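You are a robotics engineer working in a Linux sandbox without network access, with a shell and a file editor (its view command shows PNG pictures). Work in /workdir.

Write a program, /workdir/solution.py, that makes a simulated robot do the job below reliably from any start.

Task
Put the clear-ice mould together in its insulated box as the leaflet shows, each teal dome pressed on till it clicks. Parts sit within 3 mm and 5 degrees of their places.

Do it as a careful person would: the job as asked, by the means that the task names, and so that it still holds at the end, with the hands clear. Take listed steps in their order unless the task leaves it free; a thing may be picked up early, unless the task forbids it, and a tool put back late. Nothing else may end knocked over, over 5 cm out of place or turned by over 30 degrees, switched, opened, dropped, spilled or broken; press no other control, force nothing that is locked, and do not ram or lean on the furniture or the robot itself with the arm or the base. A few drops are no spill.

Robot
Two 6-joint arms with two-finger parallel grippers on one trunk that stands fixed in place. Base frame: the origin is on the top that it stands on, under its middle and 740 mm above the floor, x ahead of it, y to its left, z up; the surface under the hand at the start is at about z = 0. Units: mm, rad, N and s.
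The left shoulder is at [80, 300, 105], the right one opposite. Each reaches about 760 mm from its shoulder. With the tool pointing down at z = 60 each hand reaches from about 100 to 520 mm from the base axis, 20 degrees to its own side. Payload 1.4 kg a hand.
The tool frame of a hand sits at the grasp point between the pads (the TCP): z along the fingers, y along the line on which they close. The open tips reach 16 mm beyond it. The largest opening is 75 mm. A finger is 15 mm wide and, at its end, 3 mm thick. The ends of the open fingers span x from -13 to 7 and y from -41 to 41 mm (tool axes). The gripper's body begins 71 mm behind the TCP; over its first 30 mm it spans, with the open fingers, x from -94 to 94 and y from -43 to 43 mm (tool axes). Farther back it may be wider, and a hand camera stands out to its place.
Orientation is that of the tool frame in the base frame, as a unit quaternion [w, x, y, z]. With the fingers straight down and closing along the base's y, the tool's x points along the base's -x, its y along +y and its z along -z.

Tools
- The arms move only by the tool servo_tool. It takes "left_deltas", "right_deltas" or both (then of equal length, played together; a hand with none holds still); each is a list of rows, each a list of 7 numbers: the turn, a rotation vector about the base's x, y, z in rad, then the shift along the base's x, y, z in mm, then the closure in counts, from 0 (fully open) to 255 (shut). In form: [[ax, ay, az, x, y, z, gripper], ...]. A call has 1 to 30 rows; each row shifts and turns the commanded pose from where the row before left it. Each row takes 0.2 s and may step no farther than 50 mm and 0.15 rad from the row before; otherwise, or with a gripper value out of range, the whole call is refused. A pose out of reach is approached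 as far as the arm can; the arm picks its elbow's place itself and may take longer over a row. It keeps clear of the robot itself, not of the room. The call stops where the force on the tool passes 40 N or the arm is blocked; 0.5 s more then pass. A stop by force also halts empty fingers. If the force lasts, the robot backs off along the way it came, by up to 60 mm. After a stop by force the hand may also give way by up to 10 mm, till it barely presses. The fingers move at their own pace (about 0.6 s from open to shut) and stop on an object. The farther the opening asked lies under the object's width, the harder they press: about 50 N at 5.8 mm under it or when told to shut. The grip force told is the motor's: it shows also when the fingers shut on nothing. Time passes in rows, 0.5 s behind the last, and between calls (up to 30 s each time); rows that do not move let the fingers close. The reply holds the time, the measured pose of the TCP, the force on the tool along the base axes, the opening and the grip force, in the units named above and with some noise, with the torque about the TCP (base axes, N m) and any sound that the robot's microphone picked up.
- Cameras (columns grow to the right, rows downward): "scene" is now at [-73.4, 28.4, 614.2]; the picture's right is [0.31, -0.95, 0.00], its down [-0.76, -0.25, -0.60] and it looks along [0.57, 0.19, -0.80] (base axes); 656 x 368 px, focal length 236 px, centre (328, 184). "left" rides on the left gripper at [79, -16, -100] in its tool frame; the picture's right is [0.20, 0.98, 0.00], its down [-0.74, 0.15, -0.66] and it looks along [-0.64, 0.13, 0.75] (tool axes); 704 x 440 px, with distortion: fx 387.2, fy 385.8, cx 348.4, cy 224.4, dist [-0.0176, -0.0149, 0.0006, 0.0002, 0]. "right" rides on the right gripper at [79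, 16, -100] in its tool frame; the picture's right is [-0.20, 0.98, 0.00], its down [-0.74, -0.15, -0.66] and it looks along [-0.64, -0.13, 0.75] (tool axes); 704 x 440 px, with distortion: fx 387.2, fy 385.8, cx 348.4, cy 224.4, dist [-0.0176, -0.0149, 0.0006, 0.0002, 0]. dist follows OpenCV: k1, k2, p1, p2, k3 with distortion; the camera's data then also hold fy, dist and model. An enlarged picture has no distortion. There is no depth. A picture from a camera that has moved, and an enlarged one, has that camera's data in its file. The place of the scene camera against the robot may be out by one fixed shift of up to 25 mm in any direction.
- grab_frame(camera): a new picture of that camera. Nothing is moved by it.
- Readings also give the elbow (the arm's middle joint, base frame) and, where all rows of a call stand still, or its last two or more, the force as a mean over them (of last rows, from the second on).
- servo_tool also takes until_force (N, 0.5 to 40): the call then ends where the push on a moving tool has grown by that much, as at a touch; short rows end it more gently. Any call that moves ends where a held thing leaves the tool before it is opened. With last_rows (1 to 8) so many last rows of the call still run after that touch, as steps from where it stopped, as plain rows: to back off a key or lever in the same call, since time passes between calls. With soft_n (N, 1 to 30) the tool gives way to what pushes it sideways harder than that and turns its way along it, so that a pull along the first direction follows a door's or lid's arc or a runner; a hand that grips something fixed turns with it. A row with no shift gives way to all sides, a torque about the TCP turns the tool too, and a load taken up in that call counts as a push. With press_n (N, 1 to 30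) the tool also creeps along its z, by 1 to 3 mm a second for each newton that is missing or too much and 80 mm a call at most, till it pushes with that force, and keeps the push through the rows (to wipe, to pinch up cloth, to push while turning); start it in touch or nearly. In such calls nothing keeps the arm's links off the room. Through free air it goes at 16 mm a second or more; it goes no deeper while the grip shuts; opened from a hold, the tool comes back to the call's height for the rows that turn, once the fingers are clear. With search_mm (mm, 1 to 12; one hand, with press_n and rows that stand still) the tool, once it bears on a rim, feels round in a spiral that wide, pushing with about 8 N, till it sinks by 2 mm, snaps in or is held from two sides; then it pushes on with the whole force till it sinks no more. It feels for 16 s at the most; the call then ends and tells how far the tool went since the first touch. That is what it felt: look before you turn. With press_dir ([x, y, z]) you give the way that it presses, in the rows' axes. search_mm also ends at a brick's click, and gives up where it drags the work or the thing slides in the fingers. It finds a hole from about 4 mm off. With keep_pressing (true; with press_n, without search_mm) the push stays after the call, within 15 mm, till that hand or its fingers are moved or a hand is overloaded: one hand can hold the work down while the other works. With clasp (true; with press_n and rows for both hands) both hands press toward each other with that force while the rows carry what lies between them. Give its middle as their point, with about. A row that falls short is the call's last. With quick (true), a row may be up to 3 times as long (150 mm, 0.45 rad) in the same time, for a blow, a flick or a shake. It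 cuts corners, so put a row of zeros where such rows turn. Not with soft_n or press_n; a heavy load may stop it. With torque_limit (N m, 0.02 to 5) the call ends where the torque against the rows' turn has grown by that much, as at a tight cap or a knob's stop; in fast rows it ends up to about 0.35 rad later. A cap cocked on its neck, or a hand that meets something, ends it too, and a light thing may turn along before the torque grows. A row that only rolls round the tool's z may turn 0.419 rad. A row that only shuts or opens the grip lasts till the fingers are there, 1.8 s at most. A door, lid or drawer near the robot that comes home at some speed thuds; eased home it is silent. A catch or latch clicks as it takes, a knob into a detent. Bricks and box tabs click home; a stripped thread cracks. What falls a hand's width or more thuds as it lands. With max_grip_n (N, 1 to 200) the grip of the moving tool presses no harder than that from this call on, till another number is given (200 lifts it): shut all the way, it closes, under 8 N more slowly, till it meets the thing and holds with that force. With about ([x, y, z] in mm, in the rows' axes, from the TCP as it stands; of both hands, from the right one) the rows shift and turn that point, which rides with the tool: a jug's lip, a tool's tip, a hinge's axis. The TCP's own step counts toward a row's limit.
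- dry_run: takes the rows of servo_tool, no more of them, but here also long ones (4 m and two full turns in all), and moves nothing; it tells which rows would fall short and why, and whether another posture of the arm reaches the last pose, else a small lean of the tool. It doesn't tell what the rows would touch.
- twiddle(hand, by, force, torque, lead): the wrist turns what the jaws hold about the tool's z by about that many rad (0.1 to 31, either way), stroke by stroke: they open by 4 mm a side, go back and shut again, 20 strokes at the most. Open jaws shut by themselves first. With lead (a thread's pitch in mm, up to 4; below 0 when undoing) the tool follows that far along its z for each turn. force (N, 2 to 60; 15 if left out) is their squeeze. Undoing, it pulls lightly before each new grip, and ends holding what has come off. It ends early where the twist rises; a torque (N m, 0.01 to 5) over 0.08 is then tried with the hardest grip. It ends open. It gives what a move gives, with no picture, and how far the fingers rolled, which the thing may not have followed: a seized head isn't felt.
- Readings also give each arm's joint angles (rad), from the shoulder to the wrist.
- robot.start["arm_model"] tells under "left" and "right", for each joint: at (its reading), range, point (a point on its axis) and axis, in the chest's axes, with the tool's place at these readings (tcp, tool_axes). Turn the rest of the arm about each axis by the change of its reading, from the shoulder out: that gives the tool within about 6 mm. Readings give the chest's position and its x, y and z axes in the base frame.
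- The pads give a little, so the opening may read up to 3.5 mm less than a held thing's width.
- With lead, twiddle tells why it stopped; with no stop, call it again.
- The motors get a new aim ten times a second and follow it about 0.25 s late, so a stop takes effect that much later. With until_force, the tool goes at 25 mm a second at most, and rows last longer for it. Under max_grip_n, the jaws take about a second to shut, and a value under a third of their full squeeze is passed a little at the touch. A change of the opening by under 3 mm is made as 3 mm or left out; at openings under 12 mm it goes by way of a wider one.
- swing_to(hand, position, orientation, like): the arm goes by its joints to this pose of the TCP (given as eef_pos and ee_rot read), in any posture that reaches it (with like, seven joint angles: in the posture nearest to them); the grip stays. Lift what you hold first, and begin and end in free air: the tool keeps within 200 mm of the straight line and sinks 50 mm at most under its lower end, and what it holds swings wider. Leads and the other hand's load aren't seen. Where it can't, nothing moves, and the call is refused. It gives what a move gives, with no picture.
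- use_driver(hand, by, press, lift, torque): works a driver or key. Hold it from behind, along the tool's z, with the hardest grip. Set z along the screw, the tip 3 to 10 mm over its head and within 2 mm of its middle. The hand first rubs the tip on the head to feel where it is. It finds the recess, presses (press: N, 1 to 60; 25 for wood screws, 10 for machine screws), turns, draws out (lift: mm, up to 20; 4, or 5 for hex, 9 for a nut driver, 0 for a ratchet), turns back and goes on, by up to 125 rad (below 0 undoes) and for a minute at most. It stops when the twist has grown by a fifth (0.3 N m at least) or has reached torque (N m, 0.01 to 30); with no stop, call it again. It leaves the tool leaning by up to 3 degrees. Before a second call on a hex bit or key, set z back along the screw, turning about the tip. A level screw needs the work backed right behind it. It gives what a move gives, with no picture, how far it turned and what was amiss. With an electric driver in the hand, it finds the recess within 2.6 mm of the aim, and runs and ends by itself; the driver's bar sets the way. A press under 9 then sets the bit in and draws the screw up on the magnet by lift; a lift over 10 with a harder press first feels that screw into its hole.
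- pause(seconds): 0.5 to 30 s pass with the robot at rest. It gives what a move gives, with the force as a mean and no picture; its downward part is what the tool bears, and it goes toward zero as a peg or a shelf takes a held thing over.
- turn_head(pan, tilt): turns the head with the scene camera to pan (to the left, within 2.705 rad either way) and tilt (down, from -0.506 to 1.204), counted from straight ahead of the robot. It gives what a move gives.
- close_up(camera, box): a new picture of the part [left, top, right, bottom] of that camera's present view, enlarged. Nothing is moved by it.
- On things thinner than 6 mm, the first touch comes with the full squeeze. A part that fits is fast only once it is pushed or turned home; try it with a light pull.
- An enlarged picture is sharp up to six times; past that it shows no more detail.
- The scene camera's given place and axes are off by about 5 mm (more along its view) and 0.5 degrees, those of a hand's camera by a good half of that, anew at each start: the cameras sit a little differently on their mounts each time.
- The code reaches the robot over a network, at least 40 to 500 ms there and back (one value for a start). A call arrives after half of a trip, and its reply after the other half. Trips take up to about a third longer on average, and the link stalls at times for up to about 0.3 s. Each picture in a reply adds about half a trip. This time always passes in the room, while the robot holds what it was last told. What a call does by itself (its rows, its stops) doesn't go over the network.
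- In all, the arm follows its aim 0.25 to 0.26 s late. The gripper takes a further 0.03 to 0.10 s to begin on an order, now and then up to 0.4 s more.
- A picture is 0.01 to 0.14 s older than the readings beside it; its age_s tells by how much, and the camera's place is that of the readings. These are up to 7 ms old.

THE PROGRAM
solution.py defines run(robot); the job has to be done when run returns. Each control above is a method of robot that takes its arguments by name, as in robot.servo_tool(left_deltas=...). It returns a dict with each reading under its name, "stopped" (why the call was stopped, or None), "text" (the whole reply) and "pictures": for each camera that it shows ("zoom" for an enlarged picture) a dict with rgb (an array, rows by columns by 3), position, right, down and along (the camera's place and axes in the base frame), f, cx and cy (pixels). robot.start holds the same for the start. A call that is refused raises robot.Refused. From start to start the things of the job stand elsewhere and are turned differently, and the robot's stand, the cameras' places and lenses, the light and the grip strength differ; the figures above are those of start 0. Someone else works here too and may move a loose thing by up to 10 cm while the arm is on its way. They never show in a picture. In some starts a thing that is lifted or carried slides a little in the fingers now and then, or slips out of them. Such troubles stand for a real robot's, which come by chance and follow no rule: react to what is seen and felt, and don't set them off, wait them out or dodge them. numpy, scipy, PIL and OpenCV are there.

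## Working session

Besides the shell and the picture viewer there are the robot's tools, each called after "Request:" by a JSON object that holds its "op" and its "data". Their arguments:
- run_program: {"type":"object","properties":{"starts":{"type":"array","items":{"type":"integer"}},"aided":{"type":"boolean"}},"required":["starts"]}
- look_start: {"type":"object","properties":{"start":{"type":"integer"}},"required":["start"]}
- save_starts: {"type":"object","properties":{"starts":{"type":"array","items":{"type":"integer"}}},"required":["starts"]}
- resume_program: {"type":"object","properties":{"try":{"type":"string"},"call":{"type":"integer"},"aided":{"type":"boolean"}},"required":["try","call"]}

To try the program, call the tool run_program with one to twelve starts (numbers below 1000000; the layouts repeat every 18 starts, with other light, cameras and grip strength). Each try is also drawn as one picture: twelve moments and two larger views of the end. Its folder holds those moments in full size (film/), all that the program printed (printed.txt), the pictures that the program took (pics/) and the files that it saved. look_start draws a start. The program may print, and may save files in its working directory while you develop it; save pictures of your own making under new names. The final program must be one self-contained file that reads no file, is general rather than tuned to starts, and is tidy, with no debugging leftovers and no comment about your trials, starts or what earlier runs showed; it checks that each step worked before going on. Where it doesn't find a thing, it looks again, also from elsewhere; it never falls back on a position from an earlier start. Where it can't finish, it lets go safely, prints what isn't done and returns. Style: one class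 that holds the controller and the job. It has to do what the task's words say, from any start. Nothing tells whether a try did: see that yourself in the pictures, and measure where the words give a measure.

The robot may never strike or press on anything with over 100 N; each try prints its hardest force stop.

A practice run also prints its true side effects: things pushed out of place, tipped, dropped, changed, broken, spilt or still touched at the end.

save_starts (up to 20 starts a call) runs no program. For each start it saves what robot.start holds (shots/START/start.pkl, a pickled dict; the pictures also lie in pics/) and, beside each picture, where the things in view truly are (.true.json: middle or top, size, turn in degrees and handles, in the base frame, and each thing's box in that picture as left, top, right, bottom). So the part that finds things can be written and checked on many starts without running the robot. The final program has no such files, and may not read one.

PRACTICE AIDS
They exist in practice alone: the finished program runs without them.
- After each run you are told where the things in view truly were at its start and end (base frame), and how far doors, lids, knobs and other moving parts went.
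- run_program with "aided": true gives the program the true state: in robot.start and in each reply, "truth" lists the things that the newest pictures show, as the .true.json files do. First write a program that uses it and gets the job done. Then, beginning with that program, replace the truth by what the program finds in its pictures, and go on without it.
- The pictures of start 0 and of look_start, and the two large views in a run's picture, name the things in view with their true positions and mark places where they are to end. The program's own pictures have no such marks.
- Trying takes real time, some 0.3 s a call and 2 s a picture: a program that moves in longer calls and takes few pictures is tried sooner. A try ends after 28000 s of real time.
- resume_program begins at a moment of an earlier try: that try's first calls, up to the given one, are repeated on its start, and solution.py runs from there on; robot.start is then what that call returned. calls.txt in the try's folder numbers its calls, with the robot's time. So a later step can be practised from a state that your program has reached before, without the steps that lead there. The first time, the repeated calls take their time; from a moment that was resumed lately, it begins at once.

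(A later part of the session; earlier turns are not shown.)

```bash
cd /workdir; sed -n 420,840p src/e_job.py
```

```text
            aim, last = np.where(way, q + DROOP + lead, aim), np.where(way, q, last)
            T = forward(hand, np.clip(aim + yielding(hand, q, force), arm.low + .012, arm.high - .012))[0]
            turn, step = rotvec(T @ inv(arm.command)), T[:3, 3] - arm.command[:3, 3]
            n = int(max(norm(turn) / .145, norm(step) / 48)) + 1
            turn, step = np.round(turn / n, 4), np.round(step / n, 1)       # as finely as the robot takes them
            rows += [[*turn.tolist(), *step.tolist()]] * n
            arm.command, arm.aim, arm.parked = pose(rot(n * turn) @ arm.command[:3, :3], arm.command[:3, 3] + n * step), aim, None
        return self.play(hand, rows)

    def play(self, hand, rows, **options):
        """Plays rows of turns and shifts, and tells whether they all ran."""
        arm = self.arms[hand]
        rows = [row + [int(round(255 * (1 - arm.opening / 75)))] for row in rows]
        for i in range(0, len(rows), 30):
            reply = self.robot.servo_tool(**{hand + '_deltas': rows[i:i + 30]}, **options)
            self.read(reply)
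            self.clicks += 'snap' in reply['text'] or 'click' in reply['text']
            if reply['stopped'] or 'out of reach' in reply['text']:
                arm.command, arm.aim, arm.anchored = forward(hand, arm.q)[0], arm.q, False
                break
        if arm.load and arm.gap < max(arm.load.kind.width - 6, 1.5):
            raise InterruptedError(f'the {arm.load.kind.name} has slipped out')
        return not reply['stopped']

    def glide(self, hand, goal, step=15.):
        """Moves the tool along a straight line."""
        start = self.tool(hand)
        turn, way = rotvec(goal @ inv(start)), goal[:3, 3] - start[:3, 3]
        n = int(max(norm(way) / step, norm(turn) / step * 200, np.abs(self.postures(hand, goal) - self.arms[hand].q).max() / .06)) + 1
        s = np.arange(1, n + 1)[:, None] / n
        self.send(hand, self.postures(hand, pose(rot(s * turn) @ start[:3, :3], start[:3, 3] + s * way)))

    def travel(self, hand, goal, opening=None):
        """Moves the arm by its joints, and tells whether it got there."""
        arm = self.arms[hand]
        for lifts in (LIFTS, LIFTS[3:]):
            self.anchor(hand)
            path = self.path(hand, goal, lifts, max(arm.gap, opening or 0))
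            arm.opening = opening or arm.opening
            self.send(hand, path)
            if np.abs(arm.q - goal).max() < .08:
                self.anchor(hand)
                return True
        return False

    def path(self, hand, goal, lifts, gap):
        """The postures on the way to a goal, raised by as much as gives the arm room."""
        arm = self.arms[hand]
        s = np.linspace(0, 1, 61)[:, None]
        along, up = smooth((s - .12) / .76), smooth(np.minimum(s, 1 - s) / .3)
        obstacles, best = self.obstacles(), (np.inf, None)
        for lift in lifts:
            path = np.clip(arm.q + along * (goal - arm.q) - up * np.r_[0, lift, 0, 0, 0], arm.low + .02, arm.high - .02)
            T = forward(hand, path)[0]
            pace = np.max([norm(np.diff(T[:, :3, 3], axis=0)) / 38, norm(np.diff(path, axis=0)) / .15,
                           norm(np.diff(T[:, :3, :3], axis=0).reshape(-1, 9)) / .17], 0) + 1e-6
            crowding = self.crowding(hand, path[1:], obstacles, gap, 20, arm.load).max(0)
            cost = pace @ (1 + 40 * crowding ** 2) + 1000 * np.maximum(crowding - .9, 0).sum() + 10 * np.maximum(110 - wrist_reach(hand, path), 0).sum()
            if cost < best[0]:
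                best = cost, path, np.r_[0, pace.cumsum()]
        _, path, pace = best
        n = int(pace[-1]) + 4
        speed = np.minimum(np.minimum(np.arange(1, n + 1) / 2.5, np.arange(n, 0, -1) ** 1.5 / 8), 1)
        at = speed.cumsum() / speed.sum() * pace[-1]
        return np.stack([np.interp(at, pace, joint) for joint in path.T], 1)

    def park(self, *hands, posture=0):
        for hand in hands:
            if self.arms[hand].parked != posture and self.travel(hand, PARKS[posture] * (SIDE[hand], 1, 1, 1, 1, 1)):
                self.arms[hand].parked = posture

    def anchor(self, hand):
        """Makes the robot's command known, by giving it outright."""
        arm = self.arms[hand]
        if not arm.anchored:
            aim = raised(hand, arm.q, 15)
            T = forward(hand, aim)[0]
            with suppress(self.robot.Refused):
                self.read(self.robot.swing_to(hand=hand, position=T[:3, 3].tolist(),
                                              orientation=np.roll(Rotation.from_matrix(T[:3, :3]).as_quat(), 1).tolist()))
                arm.command, arm.aim, arm.anchored = T, aim, True

    def line_up(self, hand, goal, points, slack, tries=6):
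        """Brings points that ride on the tool to where they are at the goal. The fine work is done by the wrist, and by
        the shoulder for the height, as the big joints move in jerks. Tells whether the points were there already."""
        arm = self.arms[hand]
        for n in range(tries):
            at = apply(self.tool(hand), points)
            miss = apply(goal, points) - at
            rise = miss[:, 2].mean() * (abs(miss[:, 2].mean()) > 2.2)
            if norm(miss[:, :2]).max() < slack and not rise:
                return n == 0
            if norm(miss[:, :2].mean(0)) > 4.5 and n < 2:
                self.glide(hand, goal, 4)
                continue
            _, pivots, axes = forward(hand, arm.q)
            J = np.cross(axes[3:], at[:, None] - pivots[3:])[..., :2].transpose(0, 2, 1).reshape(-1, 3)
            wrist = np.linalg.solve(J.T @ J + 15 ** 2 * np.eye(3), J.T @ miss[:, :2].ravel())
            self.send(hand, [raised(hand, arm.q, .8 * rise) + np.r_[0, 0, 0, .9 * wrist]])
        return False

    def grip(self, hand, opening, **options):
        self.arms[hand].opening = opening
        self.play(hand, [[0.] * 6] * (7 if opening == 0 else 3), **options)

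    # ------------------------------------------------------------ handling a part

    def take_hold(self, hand, part, hold):
        """Goes to a part by sight and closes the fingers on it. Tells whether they hold it."""
        kind, arm = part.kind, self.arms[hand]
        opening = kind.release if self.in_box(part.T) else kind.opening
        self.park(other_hand(hand))
        if not self.travel(hand, self.postures(hand, backed(part.T @ hold, 70, kind.foot)), opening):
            return False
        for back, least in ((28, .5), (0, .4)):
            self.loosen(part, on_table(part, 3, .06 if kind.round else .015), level(part.T))
            if not self.look(hand, part, least=least)[-1]:
                self.glide(hand, backed(part.T @ hold, 70, kind.foot))
                return False
            if back == 0:
                self.line_up(hand, backed(part.T @ hold, 28, kind.foot), [PAD], 2.5)
            self.glide(hand, backed(part.T @ hold, back, kind.foot), 8)
        self.line_up(hand, part.T @ hold, [PAD] if kind.round else [PAD - 30 * X, PAD + 30 * X], .8, 4)
        miss = inv(self.tool(hand) @ shift(PAD)) @ part.T @ hold @ shift(PAD)
        if norm(miss[:3, 3]) < 7:
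            self.grip(hand, 0, max_grip_n=kind.squeeze)
        if not kind.width - 3.8 < arm.gap < kind.width + 2:
            self.grip(hand, opening)
            self.glide(hand, backed(self.tool(hand), 70, kind.foot))
            return False
        if kind.holes or kind.round and not self.in_box(part.T):
            self.cleared += [apply(part.T, (x, 0, 0)) * (1, 1, 0) for x in kind.holes or [0]]
        T = shift(PAD) @ pose(spin(Y, rotvec(miss)[1]), miss[:3, 3] * (1, 0, 1)) @ shift(-PAD) @ inv(hold)
        part.hand, arm.load = hand, part
        self.reset(part, T, GRIP_DOUBT, inv(T) @ shift(PAD))
        return True

    def lift(self, hand):
        start = self.tool(hand)
        self.glide(hand, backed(start, 18, True), 6)
        self.glide(hand, backed(start, 70, self.arms[hand].load.kind.foot))

    def seat_pose(self, seat):
        """A seat's pose. Round parts stand upright in theirs."""
        T = seat.on.T @ seat.T
        return T if seat.on is self.box else pose(self.box.T[:3, :3], T[:3, 3])

    def marks(self, seat):
        """What a seat is sighted by: the box and the parts that carry the seat."""
        if seat.on is self.box:
            return [self.box] + [b for b in self.bodies if b.kind is LONG and b.seat and b.seat is not seat]
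        return self.marks(seat.on.seat)[:1] + self.marks(seat.on.seat)[1:] * (seat.on.kind is not DECK) + [seat.on]

    def put(self, hand, part, seat, turn):
        """Brings the held part over its seat, lines it up by sight and lowers it. Tells whether it went home."""
        kind, (gate, drop) = part.kind, seat.route[0]

        def aim(T, height=0):
            return self.tool_model(hand, raised(hand, self.postures(hand, self.seat_pose(seat) @ T @ turn @ inv(part.T)), height))

        if not self.travel(hand, self.postures(hand, backed(aim(gate, drop), 20))):
            return False
        clicks = self.clicks
        for _ in range(3):
            self.loosen(part, SLIDE_DOUBT, inv(part.T) @ shift(PAD))
            seen = np.full(2, not seat.final)
            for n in range(5):
                if not kind.round and n < 2:
                    seen |= self.look('scene', self.box, part)
                seen |= self.look(hand, *self.marks(seat), part)
                if self.line_up(hand, aim(gate, drop), self.keys(part), kind.slack) and n:
                    break
            if seen.all() and self.lower(hand, part, seat.route, aim) or kind is DOME and self.clicks > clicks:
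                return True
            self.glide(hand, aim(gate, drop + 8), 8)
            self.anchor(hand)
            self.unsettle()
        return False

    def keys(self, part):
        """The ends of a held part's foot, in the tool's frame."""
        return apply(part.T, np.outer((-1, 1), X) * part.kind.footprint[0])

    def lower(self, hand, part, route, aim):
        """Follows a part's route. It is sunk by the shoulder joint alone, which moves it straight down."""
        arm = self.arms[hand]
        for n, (T, drop) in enumerate(route):
            if n:
                self.glide(hand, aim(T, drop), 3)
            if n and drop:
                self.line_up(hand, aim(T, drop), self.keys(part), part.kind.slack, 4)
            for force in (0, 0, 4, 8, None):
                above = self.where(part)[2, 3] - (aim(T) @ part.T)[2, 3]
                if above < (part.kind.fall - .5 if force else 1.5) or force is None:
                    break
                self.send(hand, raised(hand, arm.q, -np.linspace(0, above + 1, int(above / 3) + 2)[1:]), -force * Z)
            if above > part.kind.fall:
                return False
        return True

    def press(self, hand, clicks):
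        """Presses a dome on, harder step by step, till one more click has been heard."""
        arm = self.arms[hand]
        start = arm.q
        for force in np.linspace(6, min(PRESS, hardest_press(hand, start)), 8):
            if self.clicks > clicks or not self.send(hand, [raised(hand, start, -8)], -force * Z):
                break
        self.send(hand, [arm.q], -4 * Z)
        return self.clicks > clicks

    def let_go(self, hand):
        """Takes the push off the held part, opens the fingers and draws back."""
        arm = self.arms[hand]
        part, arm.load = arm.load, None
        T, part.hand = self.where(part), None
        self.reset(part, T, np.r_[.03, .03, .01, 2, 2, 2.5])
        self.send(hand, [arm.q])
        self.grip(hand, part.kind.release)
        start = self.tool(hand)
        self.glide(hand, backed(start, 24, part.kind.foot), 8)
        self.glide(hand, backed(start, 70, part.kind.foot))

    def in_place(self, part):
        off, (a, b, _) = inv(self.seat_pose(part.seat)) @ part.T, part.kind.footprint
        points = corners((-a, a), (-b, b), [part.kind.height / 2])
        return norm(apply(off, points) - points).max() < 3 and lean(off) < np.radians(5)

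    def seated(self, part, seat, hand=None):
        """Tells by sight whether a part sits in its seat: with the hand that has put it there and from the head, and in
        doubt with each hand again. One that is not to be seen there has to be looked for."""
        self.attach(part, seat)
        last = None
        for cameras in ([hand, 'scene'] if hand else ['scene'], ['left'], ['right']):
            self.unsettle()
            seen = False
            for camera in cameras:
                if camera == 'scene':
                    self.park(*SIDE)
                if 'scene' in cameras or self.view(camera, part.T[:3, 3], 230):
                    seen |= self.look(camera, *self.marks(seat), part, least=.6)[-1]
            if seen and self.in_place(part):
                return True
            last = part.T if seen else last
        part.T = part.seat = None
        if last is not None:
            self.reset(part, last, UNSEATED_DOUBT / 2)
        return False

    # ------------------------------------------------------------ planning

    def ratings(self, kind, T, obstacles, route=None):
        return np.array([self.rate(hand, kind, T, obstacles, route) for hand in SIDE])

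    def transfer(self, part, seat, take, put):
        """The best hand and hold to bring a part to a seat, from the ratings of both places."""
        both, turns = take.min(1) + put.min(1), part.kind.turns
        h, g = np.unravel_index(both.argmin(), both.shape)
        first, second = turns[take[h, :, g].argmin()], turns[put[h, :, g].argmin()]
        return Record(part=part, seat=seat, hand=list(SIDE)[h], cost=both[h, g], hold=first @ part.kind.grips[g], turn=second @ inv(first))

    def resting_place(self, kind, T):
        return Record(on=self.box, T=inv(self.box.T) @ T, route=[(level(T) @ shift(2 * kind.foot * Z) @ inv(level(T)), 12), (np.eye(4), 0)], final=False)

    def detour(self, part, take, put):
        """The moves to places from which a part can go on to its seat: along its groove, or where the table is cleared."""
        kind, obstacles, places, moves = part.kind, self.obstacles(part), [], []
        if kind is SHORT and not self.in_box(part.T):
            shares = (.4, 1, 2)[:1 if self.loose(SHORT)[1:] else 3]
            places = [[part.T @ shift((inv(part.T) @ self.holder)[0, 3] * share * X)] for share in shares]
        if kind.round:
            spots = [p for p in self.cleared if all(norm(b.T[:2, 3] - p[:2]) > 70 for b in self.bodies if b.T is not None)]
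            same = np.eye(4) if self.in_box(part.T) else shift(part.T[:3, 3] * (-1, -1, 0)) @ part.T
            places = [shift(p) @ np.array(rest) for p in spots for rest in kind.rests + [[same]]]
        for poses in places:
            seat, again = self.resting_place(kind, poses[0]), [self.ratings(kind, T, obstacles) for T in poses]
            move = self.transfer(part, seat, take, again[0])
            move.cost += min(self.transfer(part, seat, again[-1], put).cost, put.min() + 5 * DETOUR) + DETOUR
            moves.append(move)
        return moves

    def plan(self, kind, seats):
        """Chooses the next move: the hardest seat first, and with it the part that leaves the best for the rest."""
        parts = self.loose(kind)
        stray = next((p for p in parts if self.in_box(p.T)), None)
        if stray:
            parts, seats = [stray], [min(seats, key=lambda s: norm((self.seat_pose(s) - stray.T)[:3, 3]))]
        poses = [self.seat_pose(s) for s in seats]
        take = [self.ratings(kind, p.T, self.obstacles(p)) for p in parts]
        put = [self.ratings(kind, T, self.obstacles(stray), kind.route) for T in poses]
        last = [self.ratings(kind, T, self.obstacles(stray, [(kind, o) for o in poses if o is not T]), kind.route).min() for T in poses]
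        first = int(np.argmax(np.minimum(last, 50) + [1e-3 * b.min() for b in put]))
        moves = {(i, j): self.transfer(p, s, take[i], put[j]) for i, p in enumerate(parts) for j, s in enumerate(seats)}
        shares = [(order[first], first, sum(min(moves[i, j].cost, 12) * (1 + .2 * (j == first)) for j, i in enumerate(order) if i < len(parts)))
                  for order in permutations(range(max(len(parts), len(seats))), len(seats)) if order[first] < len(parts)]
        ranked = [s[:2] for s in sorted(shares, key=lambda s: s[2])] + sorted(moves, key=lambda pair: moves[pair].cost)
        for i, j in dict.fromkeys(ranked):
            detours = self.detour(parts[i], take[i], put[j]) if moves[i, j].cost > DETOUR + 3 else []
            best = min([moves[i, j]] + detours, key=lambda move: move.cost)
            if np.isfinite(best.cost):
                return best
        raise RuntimeError(f'no hand can bring a {kind.name} to its place')

    # ------------------------------------------------------------ the job

    def carry(self, move):
        """Makes one move. A part that does not go in is put back, and a hold that failed is rated worse from then on."""
        hand, part, seat, kind = move.hand, move.part, move.seat, move.part.kind
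        origin = part.T
        if not self.take_hold(hand, part, move.hold):
            self.setbacks.append((hand, origin @ move.hold))
            for body in [part] + (self.loose(SHORT) + self.loose(LONG)) * (kind is LONG):
                body.T = None
            if self.in_box(origin) and seat.final:
                self.check(move)
            return
        origin, clicks = self.where(part), self.clicks
        if kind.foot and not seat.final:
            self.glide(hand, shift((self.seat_pose(seat) - origin)[:3, 3] + 2 * Z) @ self.tool(hand), 6)
            return self.let_go(hand)
        self.lift(hand)
        home = self.put(hand, part, seat, move.turn)
        if not home:
            self.put(hand, part, self.resting_place(kind, origin), np.eye(4))
        clicked = home and kind is DOME and seat.final and self.press(hand, clicks)
        self.let_go(hand)
        if clicked:
            part.seat = seat
        elif seat.final and (home or self.in_box(origin)):
            self.check(move)
        elif kind.fallen:
            part.T = None
        if seat.final and not part.seat:
            self.setbacks.append((hand, self.seat_pose(seat) @ move.turn @ move.hold))

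    def check(self, move):
        """Looks whether the part of a move sits in its seat. A dome that has not clicked still counts as loose."""
        if self.seated(move.part, move.seat, move.hand) and move.part.kind is DOME:
            move.part.seat = None

    def empty_seats(self):
        """The steps that are still to be done, in their order, each with its empty seats."""
        steps = []
        for kind, carrier, places in STEPS:
            seats = [Record(on=b, T=T, route=kind.route, final=True) for b in self.bodies if b.kind is carrier and (b.seat or b is self.box)
                     for T in places if not any(p.seat and p.seat.on is b and np.allclose(p.seat.T, T) for p in self.bodies)]
            steps += [(kind, seats)] * bool(seats)
        return steps

    def survey(self):
        """Finds the box, calibrates both arms on it, and finds the parts."""
        for hand in SIDE:
            self.calibrate_camera(picture(hand, self.robot.start['pictures'][hand]))
        self.keep_overview('start', picture('scene', self.robot.start['pictures']['scene']))
        self.find(BOX)
        if self.missing(BOX):
            raise RuntimeError('the box was not found')
        self.box = self.loose(BOX)[0]
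        self.calibrate_arm('right')
        self.calibrate_arm('left')
        self.find(SHORT, LONG, DECK, CUP, DOME, VENT, spots=())

    def inspect(self):
        """With the hands clear, checks that the vents, which lie loosely on top of it all, are still in their places."""
        for part in self.riders(self.box):
            if part.kind is VENT:
                self.seated(part, part.seat)

    def next_move(self, kind, seats):
        """With the arms parked, finds the parts of a kind, chooses a move and sights its seat from the head."""
        kinds = [SHORT] * (kind is LONG) + [kind]
        self.find(*kinds, postures=1, spots=())
        if not self.loose(kind):
            self.find(*kinds)
        if not self.loose(kind):
            raise RuntimeError(f'a {kind.name} was not found')
        self.park(*SIDE)
        move = self.plan(kind, seats)
        self.unsettle()
        self.look('scene', *self.marks(move.seat))
        return move

    def assemble(self):
        for _ in range(MOVES):
            if not self.empty_seats():
                self.inspect()
            if not self.empty_seats():
                return
            move = self.next_move(*self.empty_seats()[0])
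            try:
                self.carry(move)
            except InterruptedError:
                move.part.T = move.part.hand = self.arms[move.hand].load = None
                self.glide(move.hand, backed(self.tool(move.hand), 60, True))
                if move.seat.final:
                    self.check(move)
        raise RuntimeError('too many moves have failed')

    def run(self):
        try:
            self.survey()
            self.assemble()
        except (RuntimeError, self.robot.Refused) as error:
            print(f'Stopped: {error}.')
        for kind, _, _ in STEPS:
            left = kind.count - sum(b.kind is kind and b.seat is not None for b in self.bodies)
            if left:
                print(f'Not in place: {left} x {kind.name}')
        self.park(*SIDE)


def run(robot):
    MouldBuilder(robot).run()
```

```bash
cd /workdir; cat src/a_kin.py src/d_parts.py
```

```text
"""Puts the clear-ice mould together: long baffles, short baffles, deck, cups, domes and vents.

Every part is found in the pictures, and its edges are fitted to a model of its shape. One Kalman filter holds
the places of the parts together with the errors of the arms and the cameras. Units: mm, rad and N.
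"""
import time
from contextlib import suppress
from itertools import permutations
from types import SimpleNamespace as Record

import cv2
import numpy as np
from scipy import ndimage
from scipy.spatial import ConvexHull
from scipy.spatial.transform import Rotation

X, Y, Z = np.eye(3)


# ---------------------------------------------------------------- poses

def rot(vector):
    vector = np.asarray(vector, float)
    angle, K = norm(vector)[..., None, None] / np.pi, np.cross(np.eye(3), vector[..., None, :])
    return np.eye(3) + np.sinc(angle) * K + np.sinc(angle / 2) ** 2 / 2 * K @ K


def spin(axis, angle):
    return rot(np.multiply.outer(angle, axis))


def rotvec(T):
    return Rotation.from_matrix(T[:3, :3]).as_rotvec()


def pose(R=np.eye(3), p=(0, 0, 0)):
    T = np.zeros(np.broadcast_shapes(np.shape(R)[:-2], np.shape(p)[:-1]) + (4, 4))
    T[..., :3, :3], T[..., :3, 3], T[..., 3, 3] = R, p, 1
    return T


def shift(p):
    return pose(p=p)


def twist(x):
    return pose(rot(x[:3]), x[3:])


def inv(T):
    return np.linalg.inv(T)


def apply(T, points):
    return np.asarray(points, float) @ np.swapaxes(T[..., :3, :3], -1, -2) + (T[..., None, :3, 3] if T.ndim > 2 else T[:3, 3])


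def adjoint(T):
    R = T[:3, :3]
    return np.block([[R, np.zeros((3, 3))], [np.cross(T[:3, 3], R.T).T, R]])


def norm(v):
    return np.linalg.norm(v, axis=-1)


def unit(v):
    return np.asarray(v, float) / np.maximum(norm(v), 1e-9)[..., None]


def ortho(M):
    u, _, vt = np.linalg.svd(M)
    return u @ vt


def smooth(s):
    s = np.clip(s, 0, 1)
    return s * s * (3 - 2 * s)


def heading(T):
    return np.arctan2(T[1, 0], T[0, 0])


def lean(T):
    return np.arccos(np.clip(T[2, 2], -1, 1))


# ---------------------------------------------------------------- the arms

DOWN = np.diag([-1., 1, -1])
SIDE = {'left': 1, 'right': -1}
JOINT_ZERO = np.array([0, 0, 1, 1, 1, 0]) * np.pi / 2
JOINT_SIGN = {'left': np.array([-1, 1, 1, 1, 1, 1]), 'right': np.array([1, 1, 1, 1, -1, -1])}
JOINT_AXES = np.array([Z, Y, Y, Y, X, Z])
LINKS = np.array([[20, 0, 105], [0, 0, 264], [245, 0, 60], [0, 0, -74], [0, 0, 0], [-44, 0, -166.3]])
PAD = np.array([0, 0, 11.])                                     # where the pads take hold, in the tool's frame
STIFFNESS = np.array([80e3, 80e3, 80e3, 10e3, 10e3, 10e3])      # N mm / rad
FRICTION = np.array([5.5, 6, 14, 12, 11, 9]) / 1000             # rad that a joint trails its command,
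LOAD_FRICTION = np.array([0, 1.7, 0, 0, 0, 0]) / 1000           # and more for each N m that it bears
DROOP = np.array([0, -3, -3, 0, 0, 0]) / 1000


def other_hand(hand):
    return 'left' if hand == 'right' else 'right'


def camera_mount(hand):
    k = SIDE[hand]
    return pose(ortho([[.2026 * k, -.7384, -.6432], [.9793, .153 * k, .1328 * k], [0, -.6568, .7541]]), (78.7, -16.3 * k, -100))


def shoulder(hand):
    return np.array([60., 300 * SIDE[hand], 0])


def forward(hand, q):
    """The tool's pose, and a point on each joint's axis and that axis, for one posture or many."""
    R, p, points, axes = np.eye(3), shoulder(hand) + np.zeros(q.shape[:-1] + (1,)), [], []
    for j in range(6):
        R = R @ spin(JOINT_AXES[j], q[..., j])
        points.append(p)
        axes.append(R @ JOINT_AXES[j])
        p = p + R @ LINKS[j]
    return pose(R @ DOWN, p), np.stack(points, -2), np.stack(axes, -2)


def inverse(hand, T):
    """The joint angles for one tool pose or many; the elbow is straight where it is out of reach."""
    R = T[..., :3, :3] @ DOWN
    wrist = T[..., :3, 3] - R @ LINKS[5] - shoulder(hand)
    pan = np.arctan2(wrist[..., 1], wrist[..., 0])
    M = spin(Z, -pan) @ R
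    pitch = np.arctan2(M[..., 0, 2], M[..., 2, 2])
    out = norm(wrist[..., :2]) - LINKS[3, 2] * np.sin(pitch) - LINKS[0, 0]
    up = wrist[..., 2] - LINKS[3, 2] * np.cos(pitch) - LINKS[0, 2]
    upper, fore = norm(LINKS[1:3])
    bend = np.arccos(np.clip((out ** 2 + up ** 2 - upper ** 2 - fore ** 2) / (2 * upper * fore), -1, 1))
    lift = np.arctan2(out, up) - np.arctan2(fore * np.sin(bend), upper + fore * np.cos(bend))
    elbow = bend - np.arctan2(LINKS[2, 0], LINKS[2, 2])
    return np.stack([pan, lift, elbow, pitch - lift - elbow, -np.arcsin(np.clip(M[..., 1, 2], -1, 1)),
                     np.arctan2(M[..., 1, 0], M[..., 1, 1])], -1)


def tool_turn(azimuth, tilt):
    """Fingers down, then tilted to point toward the azimuth; they close along a level line."""
    return spin(Z, azimuth) @ spin(Y, -np.asarray(tilt)) @ DOWN


def gravity_load(T, points, axes):
    """The torque of the arm's weight on each joint, in N m."""
    centres = np.concatenate([(points[..., 1:3, :] + points[..., 2:4, :]) / 2, points[..., 4:5, :], apply(T, [(0, 0, -110)])], -2)
    weights = np.triu(np.ones((6, 4)), -1) * [12, 10, 5, 9] / 1000
    levers = weights @ centres - weights.sum(1)[:, None] * points
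    return (np.cross(levers, -Z) * axes).sum(-1)


def wrist_reach(hand, q):
    return ((forward(hand, q)[1][..., 4, :] - shoulder(hand)) * (spin(Z, q[..., 0]) @ X)).sum(-1)


def raised(hand, q, height):
    """The posture with the tool raised by the shoulder joint alone."""
    return q - np.multiply.outer(height / norm(forward(hand, q)[0][..., :2, 3] - forward(hand, q)[1][..., 1, :2]), np.eye(6)[1])


def yielding(hand, q, force):
    """How far the joints' command has to lie beyond the posture for the pads to push with this force."""
    T, points, axes = forward(hand, q)
    return np.cross(axes, apply(T, [PAD]) - points) @ force / STIFFNESS


def hardest_press(hand, q):
    """The downward force from which on the command would lie so far off that the arm counts as blocked."""
    give = forward(hand, q + yielding(hand, q, -20 * Z))[0][..., :3, 3] - forward(hand, q)[0][..., :3, 3]
    return 20 * 130 / norm(give)


def hand_spheres(hand, gap):
    """The gripper as spheres: centre in the tool's frame, radius, and the clearance that it would like."""
    edges = [(5.7, 0, 16), (5.7, 2.6, 16), (-5.5, 0, 15.6), (-5.5, 2.6, 15.6), (5.8, 5, 2), (-18, 0, 1.4), (-18, 4, 1.4),
             (5.9, 0, -11.6), (5.9, 7.5, -11.6), (-30, 8, -16), (6.2, 12, -24), (6, 0, -30), (6, 18, -38), (-47, 0, -39), (-47, 20, -39)]
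    fingers = [(x, k * (gap / 2 + y), z, .5, 2.5) for x, y, z in edges for k in (-1, 1)]
    roots = [(x, k * (gap / 2 + 18), -63, 17, 8) for x in (-6, -36, -66) for k in (-1, 1)]
    body = [(x, y, -96, 30, 12) for x in (-15, -70) for y in (-20, 20)] + [(-44, 0, -130, 42, 12), (-44, 0, -170, 46, 12)]
    camera = [(x, y * SIDE[hand], z, 10, 12) for x, z in ((90, -94), (101, -106), (68, -112), (38, -100)) for y in (-33, -16, 1)]
    return np.array(fingers + roots + body + camera)


def link_spheres(points):
    """The centres of spheres of 42 mm along the upper arm (the first four), the forearm and the wrist."""
    return np.stack([points[..., j, :] * (1 - t) + points[..., j + 1, :] * t for j in (1, 2) for t in (.25, .5, .75, 1)]
                    + [points[..., 4, :]], -2)


# ---------------------------------------------------------------- the parts

HOLE_PITCH = 78.08


def grips(*points, turns=(0,), tilts=(-30, 50)):
    """The tool's poses in a part's frame for a hold at these points."""
    return np.concatenate([pose(tool_turn(turn, np.radians(np.arange(*tilts, 3))), p) @ shift(-PAD) for p in points for turn in turns])


def lying(middle, height, angle):
    """A round part tipped over by an angle toward eight sides, with its middle at this height."""
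    return list(pose(spin(Z, np.arange(8) * np.pi / 4) @ spin(Y, np.radians(angle)), height * Z) @ shift(-middle * Z))


def kind(name, form, footprint, height, bulk=None, **more):
    """The footprint is (half length, half width, radius); the bulk is a list of (x, y, *footprint, top)."""
    rounded = footprint[0] == 0
    turns = pose(spin(Z, np.arange(0, 2 * np.pi, np.pi / (15 if rounded else 1))))
    plain = dict(count=3 if rounded else 1, sought=(7, .25 if rounded else .05), least=.7, foot=0, middle=height / 2, blur=8, holes=(),
                 fallen=[], rests=[], squeeze=200, slack=.7, fall=4, play=(.008, .002, .003, .6, .5, .2))
    return Record(name=name, form=form, footprint=footprint, height=height, round=rounded, turns=turns,
                  bulk=np.array(bulk or [(0, 0, *footprint, height)], float), **{**plain, **more})


def extent(kind, margin):
    """Points round a part, in its frame."""
    a, b, r = kind.footprint
    return corners(np.linspace(-1, 1, int(a / 20) + 2) * (a + r + margin), np.array([-1, 1]) * (b + r + margin), (0, kind.height))


def baffle_at(height, slant=0):
    return pose(spin(X, -np.radians(slant)), height * Z)


def deck_at(aside, height, slanted):
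    """The deck with the lower edge of one corner at this height, and pushed toward that corner by so much."""
    corner = np.array([117, 48.85, 0])
    return shift(corner + (aside, aside, height)) @ pose(rot(np.radians((-4, 1.5, 0)) * slanted)) @ shift(-corner)


def backed(tools, back, upright=False):
    """The tool's poses drawn back, either straight up or halfway between that and along the fingers."""
    return shift(back * (Z if upright else unit(Z - tools[..., :3, 2]))) @ tools


# foot: its height as it is stored; width: between the pads; opening, release: of the fingers to take it and to let go;
# play: how far it may lie off its seat; fall: from how far above that it finds its own way in;
# fallen: how it may lie on the table; rests: how it may be let go there, each with the pose into which it then sinks;
# route: its poses on the way in, against the seat, each with the height from which it is lined up and sunk there.
BOX = kind('box', box_shape(False), (135.5, 67.6, 0), 77.1, whole=box_shape(True), tint=-.17 + .16j, blur=30, sought=(15, .07),
           bulk=[(0, k * 58.7, 135.5, 8.9, 0, 77.1) for k in (-1, 1)] + [(k * 126.6, 0, 8.9, 67.6, 0, 77.1) for k in (-1, 1)])
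LONG = kind('long baffle', baffle_shape('light', 0, 117, 39.1, True), (117, 2, 0), 56, foot=6, count=2, sought=(2, .015), least=.8,
            grips=grips((0, 0, 42), (-20, 0, 42), (20, 0, 42), (60, 0, 42)), width=4, opening=26, release=14,
            route=[(baffle_at(52, 4.5), 14), (baffle_at(26, 1.5), 0), (baffle_at(0), 0)])
SHORT = kind('short baffle', baffle_shape('orange', 1, 49, 31, False), (49, 2, 0), 56, foot=6, count=2, sought=(14, .15), middle=38, tint=.85 - 1.05j, blur=30,
             grips=grips((0, 0, 43), (15, 0, 43)), width=4, opening=26, release=16,
             route=[(baffle_at(53), 13), (baffle_at(22), 11), (baffle_at(0), 0)])
DECK = kind('deck', deck_shape(), (117, 48.9, 0), 26, middle=6, tint=0, blur=3, holes=(-HOLE_PITCH, 0, HOLE_PITCH),
            bulk=[(0, 0, 117, 48.9, 0, 6)] + [(0, k * 43.5, 15.5, 2.1, 0, 26) for k in (-1, 1)],
            grips=grips((0, 43.5, 17), turns=(0, np.pi)), width=4.1, opening=26, release=16, slack=.8, play=(.004, .002, .004, .8, .8, .3),
            route=[(deck_at(-2, 1, 1), 11), (deck_at(6, 1, 1), 0), (deck_at(5, 0, 0), 0)])
CUP = kind('cup', cup_shape(), (0, 0, 30), 32, middle=24, tint=-.8 + .5j,
           grips=grips((0, 0, 25.5)), width=60, opening=75, release=67, route=[(shift(2.5 * Z), 14)], slack=.9, squeeze=25,
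           fall=8, play=(.008, .008, .001, 1, 1, .3))
DOME = kind('dome', dome_shape(), (0, 0, 30), 36, middle=13, tint=-.79 - .07j,
            bulk=[(0, 0, 0, 0, 30, 18), (0, 0, 0, 0, 22, 28), (0, 0, 0, 0, 9, 36)],
            grips=grips((0, 0, 11)), width=60, opening=75, release=67, route=[(shift(2 * Z), 11)], slack=.6,
            play=(.004, .004, .001, .2, .2, .3))
VENT = kind('vent', vent_shape(), (0, 0, 9), 25, middle=19, tint=.22 - 1.2j,
            fallen=lying(19, 6, 180)[:1] + lying(19, 9, 90) + lying(19, 11.8, 60),
            rests=list(zip(lying(19, 10.6, 112) + lying(19, 11.6, 64), lying(19, 9, 90) * 2)),
            grips=np.r_[grips((0, 0, 19), tilts=(-120, 121)), grips((0, 0, 15), tilts=(123, 240))], width=18, opening=40, release=32, route=[(shift(0 * Z), 17)], slack=.5,
            squeeze=20, fall=6, play=(.03, .03, .001, .6, .6, .3))

# The leaflet's steps: what goes in, what carries it, and its seats on each of those.
STEPS = [(LONG, BOX, [shift((0, k * 31, 16)) for k in (-1, 1)]),
         (SHORT, BOX, [pose(spin(Z, np.pi / 2), (k * 39.1, 0, 16)) for k in (-1, 1)]),
         (DECK, BOX, [shift((0, 0, 72))]),
         (CUP, DECK, [shift((x, 0, -13)) for x in DECK.holes]),
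         (DOME, CUP, [shift((0, 0, 28))]),
         (VENT, DOME, [shift((0, 0, 25.1))])]
```

```bash
cd /workdir; grep -v "move " runs/019_start43/log.txt | cut -c1-150 | head -90; ls runs/019_start43 | head -50
```

```text
[0 0]   o001 left fingers held OK 0.67 74 of 111 u2 11.8 d [0.  0.  0.1] [ 5.4 -3.6 -7.2] 
[0 0]   o002 right fingers held OK 0.91 104 of 114 u2 1.9 d [ 0.1  0.1 -0. ] [-0.6 -1.9  2.2] 
[6 10]   o003 scene box trial 0.86 hits 275 of 320 (415.9 144.3 -0.0|0.0 0.0 90.2)
[6 10]   o003 scene box trial 0.86 hits 275 of 320 (416.7 142.1 -0.0|0.0 0.0 90.2)
[6 10]   FOUND (416.7 142.1 -0.0|0.0 0.0 90.2)
[8 21]   o004 right fingers held OK 0.82 92 of 112 u2 0.4 d [ 0. -0. -0.] [-0.  -0.  -0.1] 
[8 21]   o004 right box trial 0.80 hits 253 of 317 (412.6 145.1 -0.0|0.0 0.0 90.2)
[8 21]   FOUND (412.6 145.1 -0.0|0.0 0.0 90.2)
[8 21]   o004 right box trial 0.79 hits 252 of 317 (412.4 144.9 -0.0|0.0 0.0 90.1)
[8 21]   FOUND (412.4 144.9 -0.0|0.0 0.0 90.1)
[8 21]   o004 right box trial 0.81 hits 252 of 312 (412.4 145.0 -0.0|0.0 0.0 90.1)
[8 21]   FOUND (412.4 145.0 -0.0|0.0 0.0 90.1)
[8 21]   o004 right box  OK 0.82 216 of 263 u2 0.0 d [ 0. -0. -0.] [ 0. -0. -0.] (412.4 144.9 -0.0|0.0 0.0 90.1)
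[10 27]   o005 right fingers held OK 0.89 100 of 112 u2 0.2 d [ 0. -0. -0.] [-0. -0. -0.] 
[10 27]   o005 right box trial 0.83 hits 249 of 300 (412.6 144.5 -0.0|0.0 0.0 90.1)
[10 27]   FOUND (412.6 144.5 -0.0|0.0 0.0 90.1)
[10 27]   o005 right box trial 0.83 hits 248 of 299 (412.6 144.4 -0.0|0.0 0.0 90.1)
[10 27]   FOUND (412.6 144.4 -0.0|0.0 0.0 90.1)
[10 27]   o005 right box trial 0.83 hits 247 of 299 (412.5 144.4 -0.0|0.0 0.0 90.1)
[10 27]   FOUND (412.5 144.4 -0.0|0.0 0.0 90.1)
[10 27]   o005 right box  OK 0.83 208 of 250 u2 0.0 d [-0. -0.  0.] [ 0.1 -0.2 -0.1] (412.4 144.3 -0.0|0.0 0.0 90.1)
[13 40]   o006 left fingers held OK 0.91 102 of 112 u2 0.2 d [ 0. -0. -0.] [ 0.  -0.  -0.2] 
[13 40]   o006 left box trial 0.83 hits 273 of 330 (414.4 146.8 -0.0|0.0 0.0 90.0)
[13 40]   FOUND (414.4 146.8 -0.0|0.0 0.0 90.0)
[13 40]   o006 left box trial 0.83 hits 273 of 330 (414.3 146.8 -0.0|0.0 0.0 90.0)
[13 40]   FOUND (414.3 146.8 -0.0|0.0 0.0 90.0)
[13 40]   o006 left box trial 0.83 hits 272 of 329 (414.4 146.9 -0.0|0.0 0.0 90.0)
[13 40]   FOUND (414.4 146.9 -0.0|0.0 0.0 90.0)
[13 40]   o006 left box  OK 0.81 243 of 301 u2 0.0 d [ 0.1 -0.1  0.1] [0.3 0.6 0.4] (414.4 146.6 -0.0|0.0 0.0 90.0)
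[15 47]   o007 left fingers held OK 0.94 105 of 112 u2 0.0 d [ 0. -0.  0.] [ 0. -0. -0.] 
[15 47]   o007 left box trial 0.71 hits 258 of 363 (414.6 145.8 -0.0|0.0 0.0 90.0)
[15 47]   FOUND (414.6 145.8 -0.0|0.0 0.0 90.0)
[15 47]   o007 left box trial 0.71 hits 257 of 363 (414.7 145.8 -0.0|0.0 0.0 90.0)
[15 47]   FOUND (414.7 145.8 -0.0|0.0 0.0 90.0)
[15 47]   o007 left box trial 0.71 hits 257 of 362 (414.8 145.8 -0.0|0.0 0.0 90.0)
[15 47]   FOUND (414.8 145.8 -0.0|0.0 0.0 90.0)
[15 47]   o007 left box  OK 0.75/0.75 247 of 330 u2 0.0 d [-0.   0.1  0. ] [-0.   0.1 -0. ] (414.7 145.8 -0.0|0.0 0.0 90.0)
[18 54]   o008 scene short baffle trial 0.96 hits 123 of 128 (329.6 357.0 6.0|0.0 -0.0 -178.2)
[18 54]   o008 scene short baffle trial 0.93 hits 121 of 130 (332.9 357.9 6.0|0.0 -0.0 -178.3)
[18 54]   FOUND (332.9 357.9 6.0|0.0 -0.0 -178.3)
[19 54]   o009 scene short baffle trial 0.56 hits 69 of 123 (275.2 355.3 6.0|0.0 0.0 -178.4)
[19 54]   o009 scene short baffle trial 0.91 hits 107 of 117 (325.3 357.6 6.0|0.0 -0.0 -178.1)
[19 54]   FOUND (325.3 357.6 6.0|0.0 -0.0 -178.1)
[20 54]   o010 scene long baffle trial 0.15 hits 41 of 273 (291.2 361.6 6.0|-0.0 -0.0 -96.7)
[21 54]   o011 scene long baffle trial 0.13 hits 27 of 213 (253.1 364.9 6.0|0.0 0.0 -96.4)
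[22 54]   o012 scene long baffle trial 0.11 hits 23 of 217 (362.0 353.6 6.0|-0.0 -0.0 -96.6)
[23 54]   o013 scene long baffle trial 0.00 hits 0 of 247 
[24 54]   o014 scene deck trial 0.99 hits 473 of 476 (198.3 118.0 -0.1|-0.1 -0.0 106.8)
[24 54]   o014 scene deck trial 0.99 hits 473 of 476 (198.4 117.7 -0.2|-0.1 0.0 106.8)
[24 54]   FOUND (198.4 117.7 -0.2|-0.1 0.0 106.8)
[25 54]   o015 scene cup trial 0.86 hits 186 of 227 (454.3 -57.8 -0.1|0.0 0.0 0.0)
[25 54]   o015 scene cup trial 0.87 hits 184 of 223 (454.7 -57.7 -0.2|0.0 0.1 0.0)
[25 54]   FOUND (454.7 -57.7 -0.2|0.0 0.1 0.0)
[26 54]   o016 scene cup trial 0.84 hits 182 of 225 (355.2 -55.5 -0.1|0.0 0.0 0.0)
[26 54]   o016 scene cup trial 0.84 hits 182 of 226 (355.5 -55.6 -0.3|0.0 0.1 0.0)
[26 54]   FOUND (355.5 -55.6 -0.3|0.0 0.1 0.0)
[27 54]   o017 scene cup trial 0.89 hits 190 of 226 (275.7 -56.2 -0.2|0.0 0.0 0.0)
[27 54]   o017 scene cup trial 0.89 hits 191 of 226 (276.3 -56.4 -0.3|0.0 0.1 -0.0)
[27 54]   FOUND (276.3 -56.4 -0.3|0.0 0.1 -0.0)
[28 54]   o018 scene dome trial 0.94 hits 104 of 119 (528.2 -190.9 -0.0|-0.0 -0.0 0.0)
[28 54]   o018 scene dome trial 0.94 hits 103 of 117 (528.8 -190.9 -0.0|-0.1 -0.0 0.0)
[28 54]   FOUND (528.8 -190.9 -0.0|-0.1 -0.0 0.0)
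[29 54]   o019 scene dome trial 0.93 hits 105 of 123 (399.7 -137.9 -0.0|-0.0 -0.0 0.0)
[29 54]   o019 scene dome trial 0.93 hits 106 of 123 (400.2 -138.1 -0.1|-0.1 -0.0 0.0)
[29 54]   FOUND (400.2 -138.1 -0.1|-0.1 -0.0 0.0)
[30 54]   o020 scene dome trial 0.93 hits 102 of 119 (276.3 -146.4 -0.1|-0.0 -0.0 0.0)
[30 54]   o020 scene dome trial 0.93 hits 103 of 119 (276.8 -146.6 -0.1|-0.1 -0.0 0.0)
[30 54]   FOUND (276.8 -146.6 -0.1|-0.1 -0.0 0.0)
[31 54]   o021 scene vent trial 0.95 hits 73 of 79 (236.5 -236.0 -0.0|-0.0 -0.0 0.0)
[31 54]   o021 scene vent trial 0.95 hits 73 of 79 (236.5 -236.1 -0.1|-0.0 -0.0 0.0)
[31 54]   FOUND (236.5 -236.1 -0.1|-0.0 -0.0 0.0)
[32 54]   o022 scene vent trial 0.80 hits 51 of 71 (123.1 -184.2 -0.0|0.0 -0.0 -0.0)
[32 54]   o022 scene vent trial 0.85 hits 63 of 80 (127.1 -188.5 25.0|-180.0 -0.0 -177.3)
[32 54]   o022 scene vent trial 0.25 hits 17 of 76 (109.2 -188.8 9.0|-133.3 90.0 -124.9)
[32 54]   o022 scene vent trial 0.00 hits 0 of 65 
[32 54]   o022 scene vent trial 0.24 hits 17 of 80 (121.6 -206.4 9.0|-172.8 90.0 -92.3)
[32 54]   o022 scene vent trial 0.38 hits 27 of 83 (139.9 -199.1 9.0|-5.0 90.0 136.3)
[32 54]   o022 scene vent trial 0.30 hits 24 of 84 (142.7 -194.2 9.0|7.5 90.0 170.1)
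[32 54]   o022 scene vent trial 0.31 hits 19 of 63 (137.4 -175.2 9.0|174.0 90.0 37.0)
[32 54]   o022 scene vent trial 0.00 hits 0 of 78 
[32 54]   o022 scene vent trial 0.38 hits 24 of 79 (115.7 -173.3 9.0|-176.8 90.0 130.4)
[32 54]   o022 scene vent trial 0.28 hits 18 of 72 (111.9 -186.8 2.3|-0.0 60.0 3.8)
[32 54]   o022 scene vent trial 0.00 hits 0 of 71 
[32 54]   o022 scene vent trial 0.29 hits 16 of 64 (129.5 -201.2 2.3|-0.0 60.0 97.8)
[32 54]   o022 scene vent trial 0.65 hits 30 of 54 (136.4 -197.8 2.3|-0.0 60.0 135.7)
[32 54]   o022 scene vent trial 0.30 hits 16 of 63 (139.5 -192.0 2.3|0.0 60.0 167.7)
[32 54]   o022 scene vent trial 0.00 hits 0 of 72 
[32 54]   o022 scene vent trial 0.23 hits 18 of 70 (125.1 -173.6 2.3|-0.0 60.0 -81.0)
[32 54]   o022 scene vent trial 0.32 hits 22 of 68 (115.5 -179.8 2.3|-0.0 60.0 -37.4)
[32 54]   o022 scene vent trial 0.84 hits 58 of 75 (127.0 -188.5 25.0|-180.0 -0.0 -173.4)
calls.txt
clutter47.npy
clutter6.npy
film
film.png
log.txt
moves.pkl
o001.jpg
o002.jpg
o003.jpg
o004.jpg
o005.jpg
o006.jpg
o007.jpg
o008.jpg
o009.jpg
o010.jpg
o011.jpg
o012.jpg
o013.jpg
o014.jpg
o015.jpg
o016.jpg
o017.jpg
o018.jpg
o019.jpg
o020.jpg
o021.jpg
o022.jpg
o023.jpg
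o024.jpg
o025.jpg
o026.jpg
o027.jpg
o028.jpg
o029.jpg
o030.jpg
o031.jpg
o032.jpg
o033.jpg
o034.jpg
o035.jpg
o036.jpg
o037.jpg
o038.jpg
o039.jpg
o040.jpg
o041.jpg
o042.jpg
o043.jpg
```

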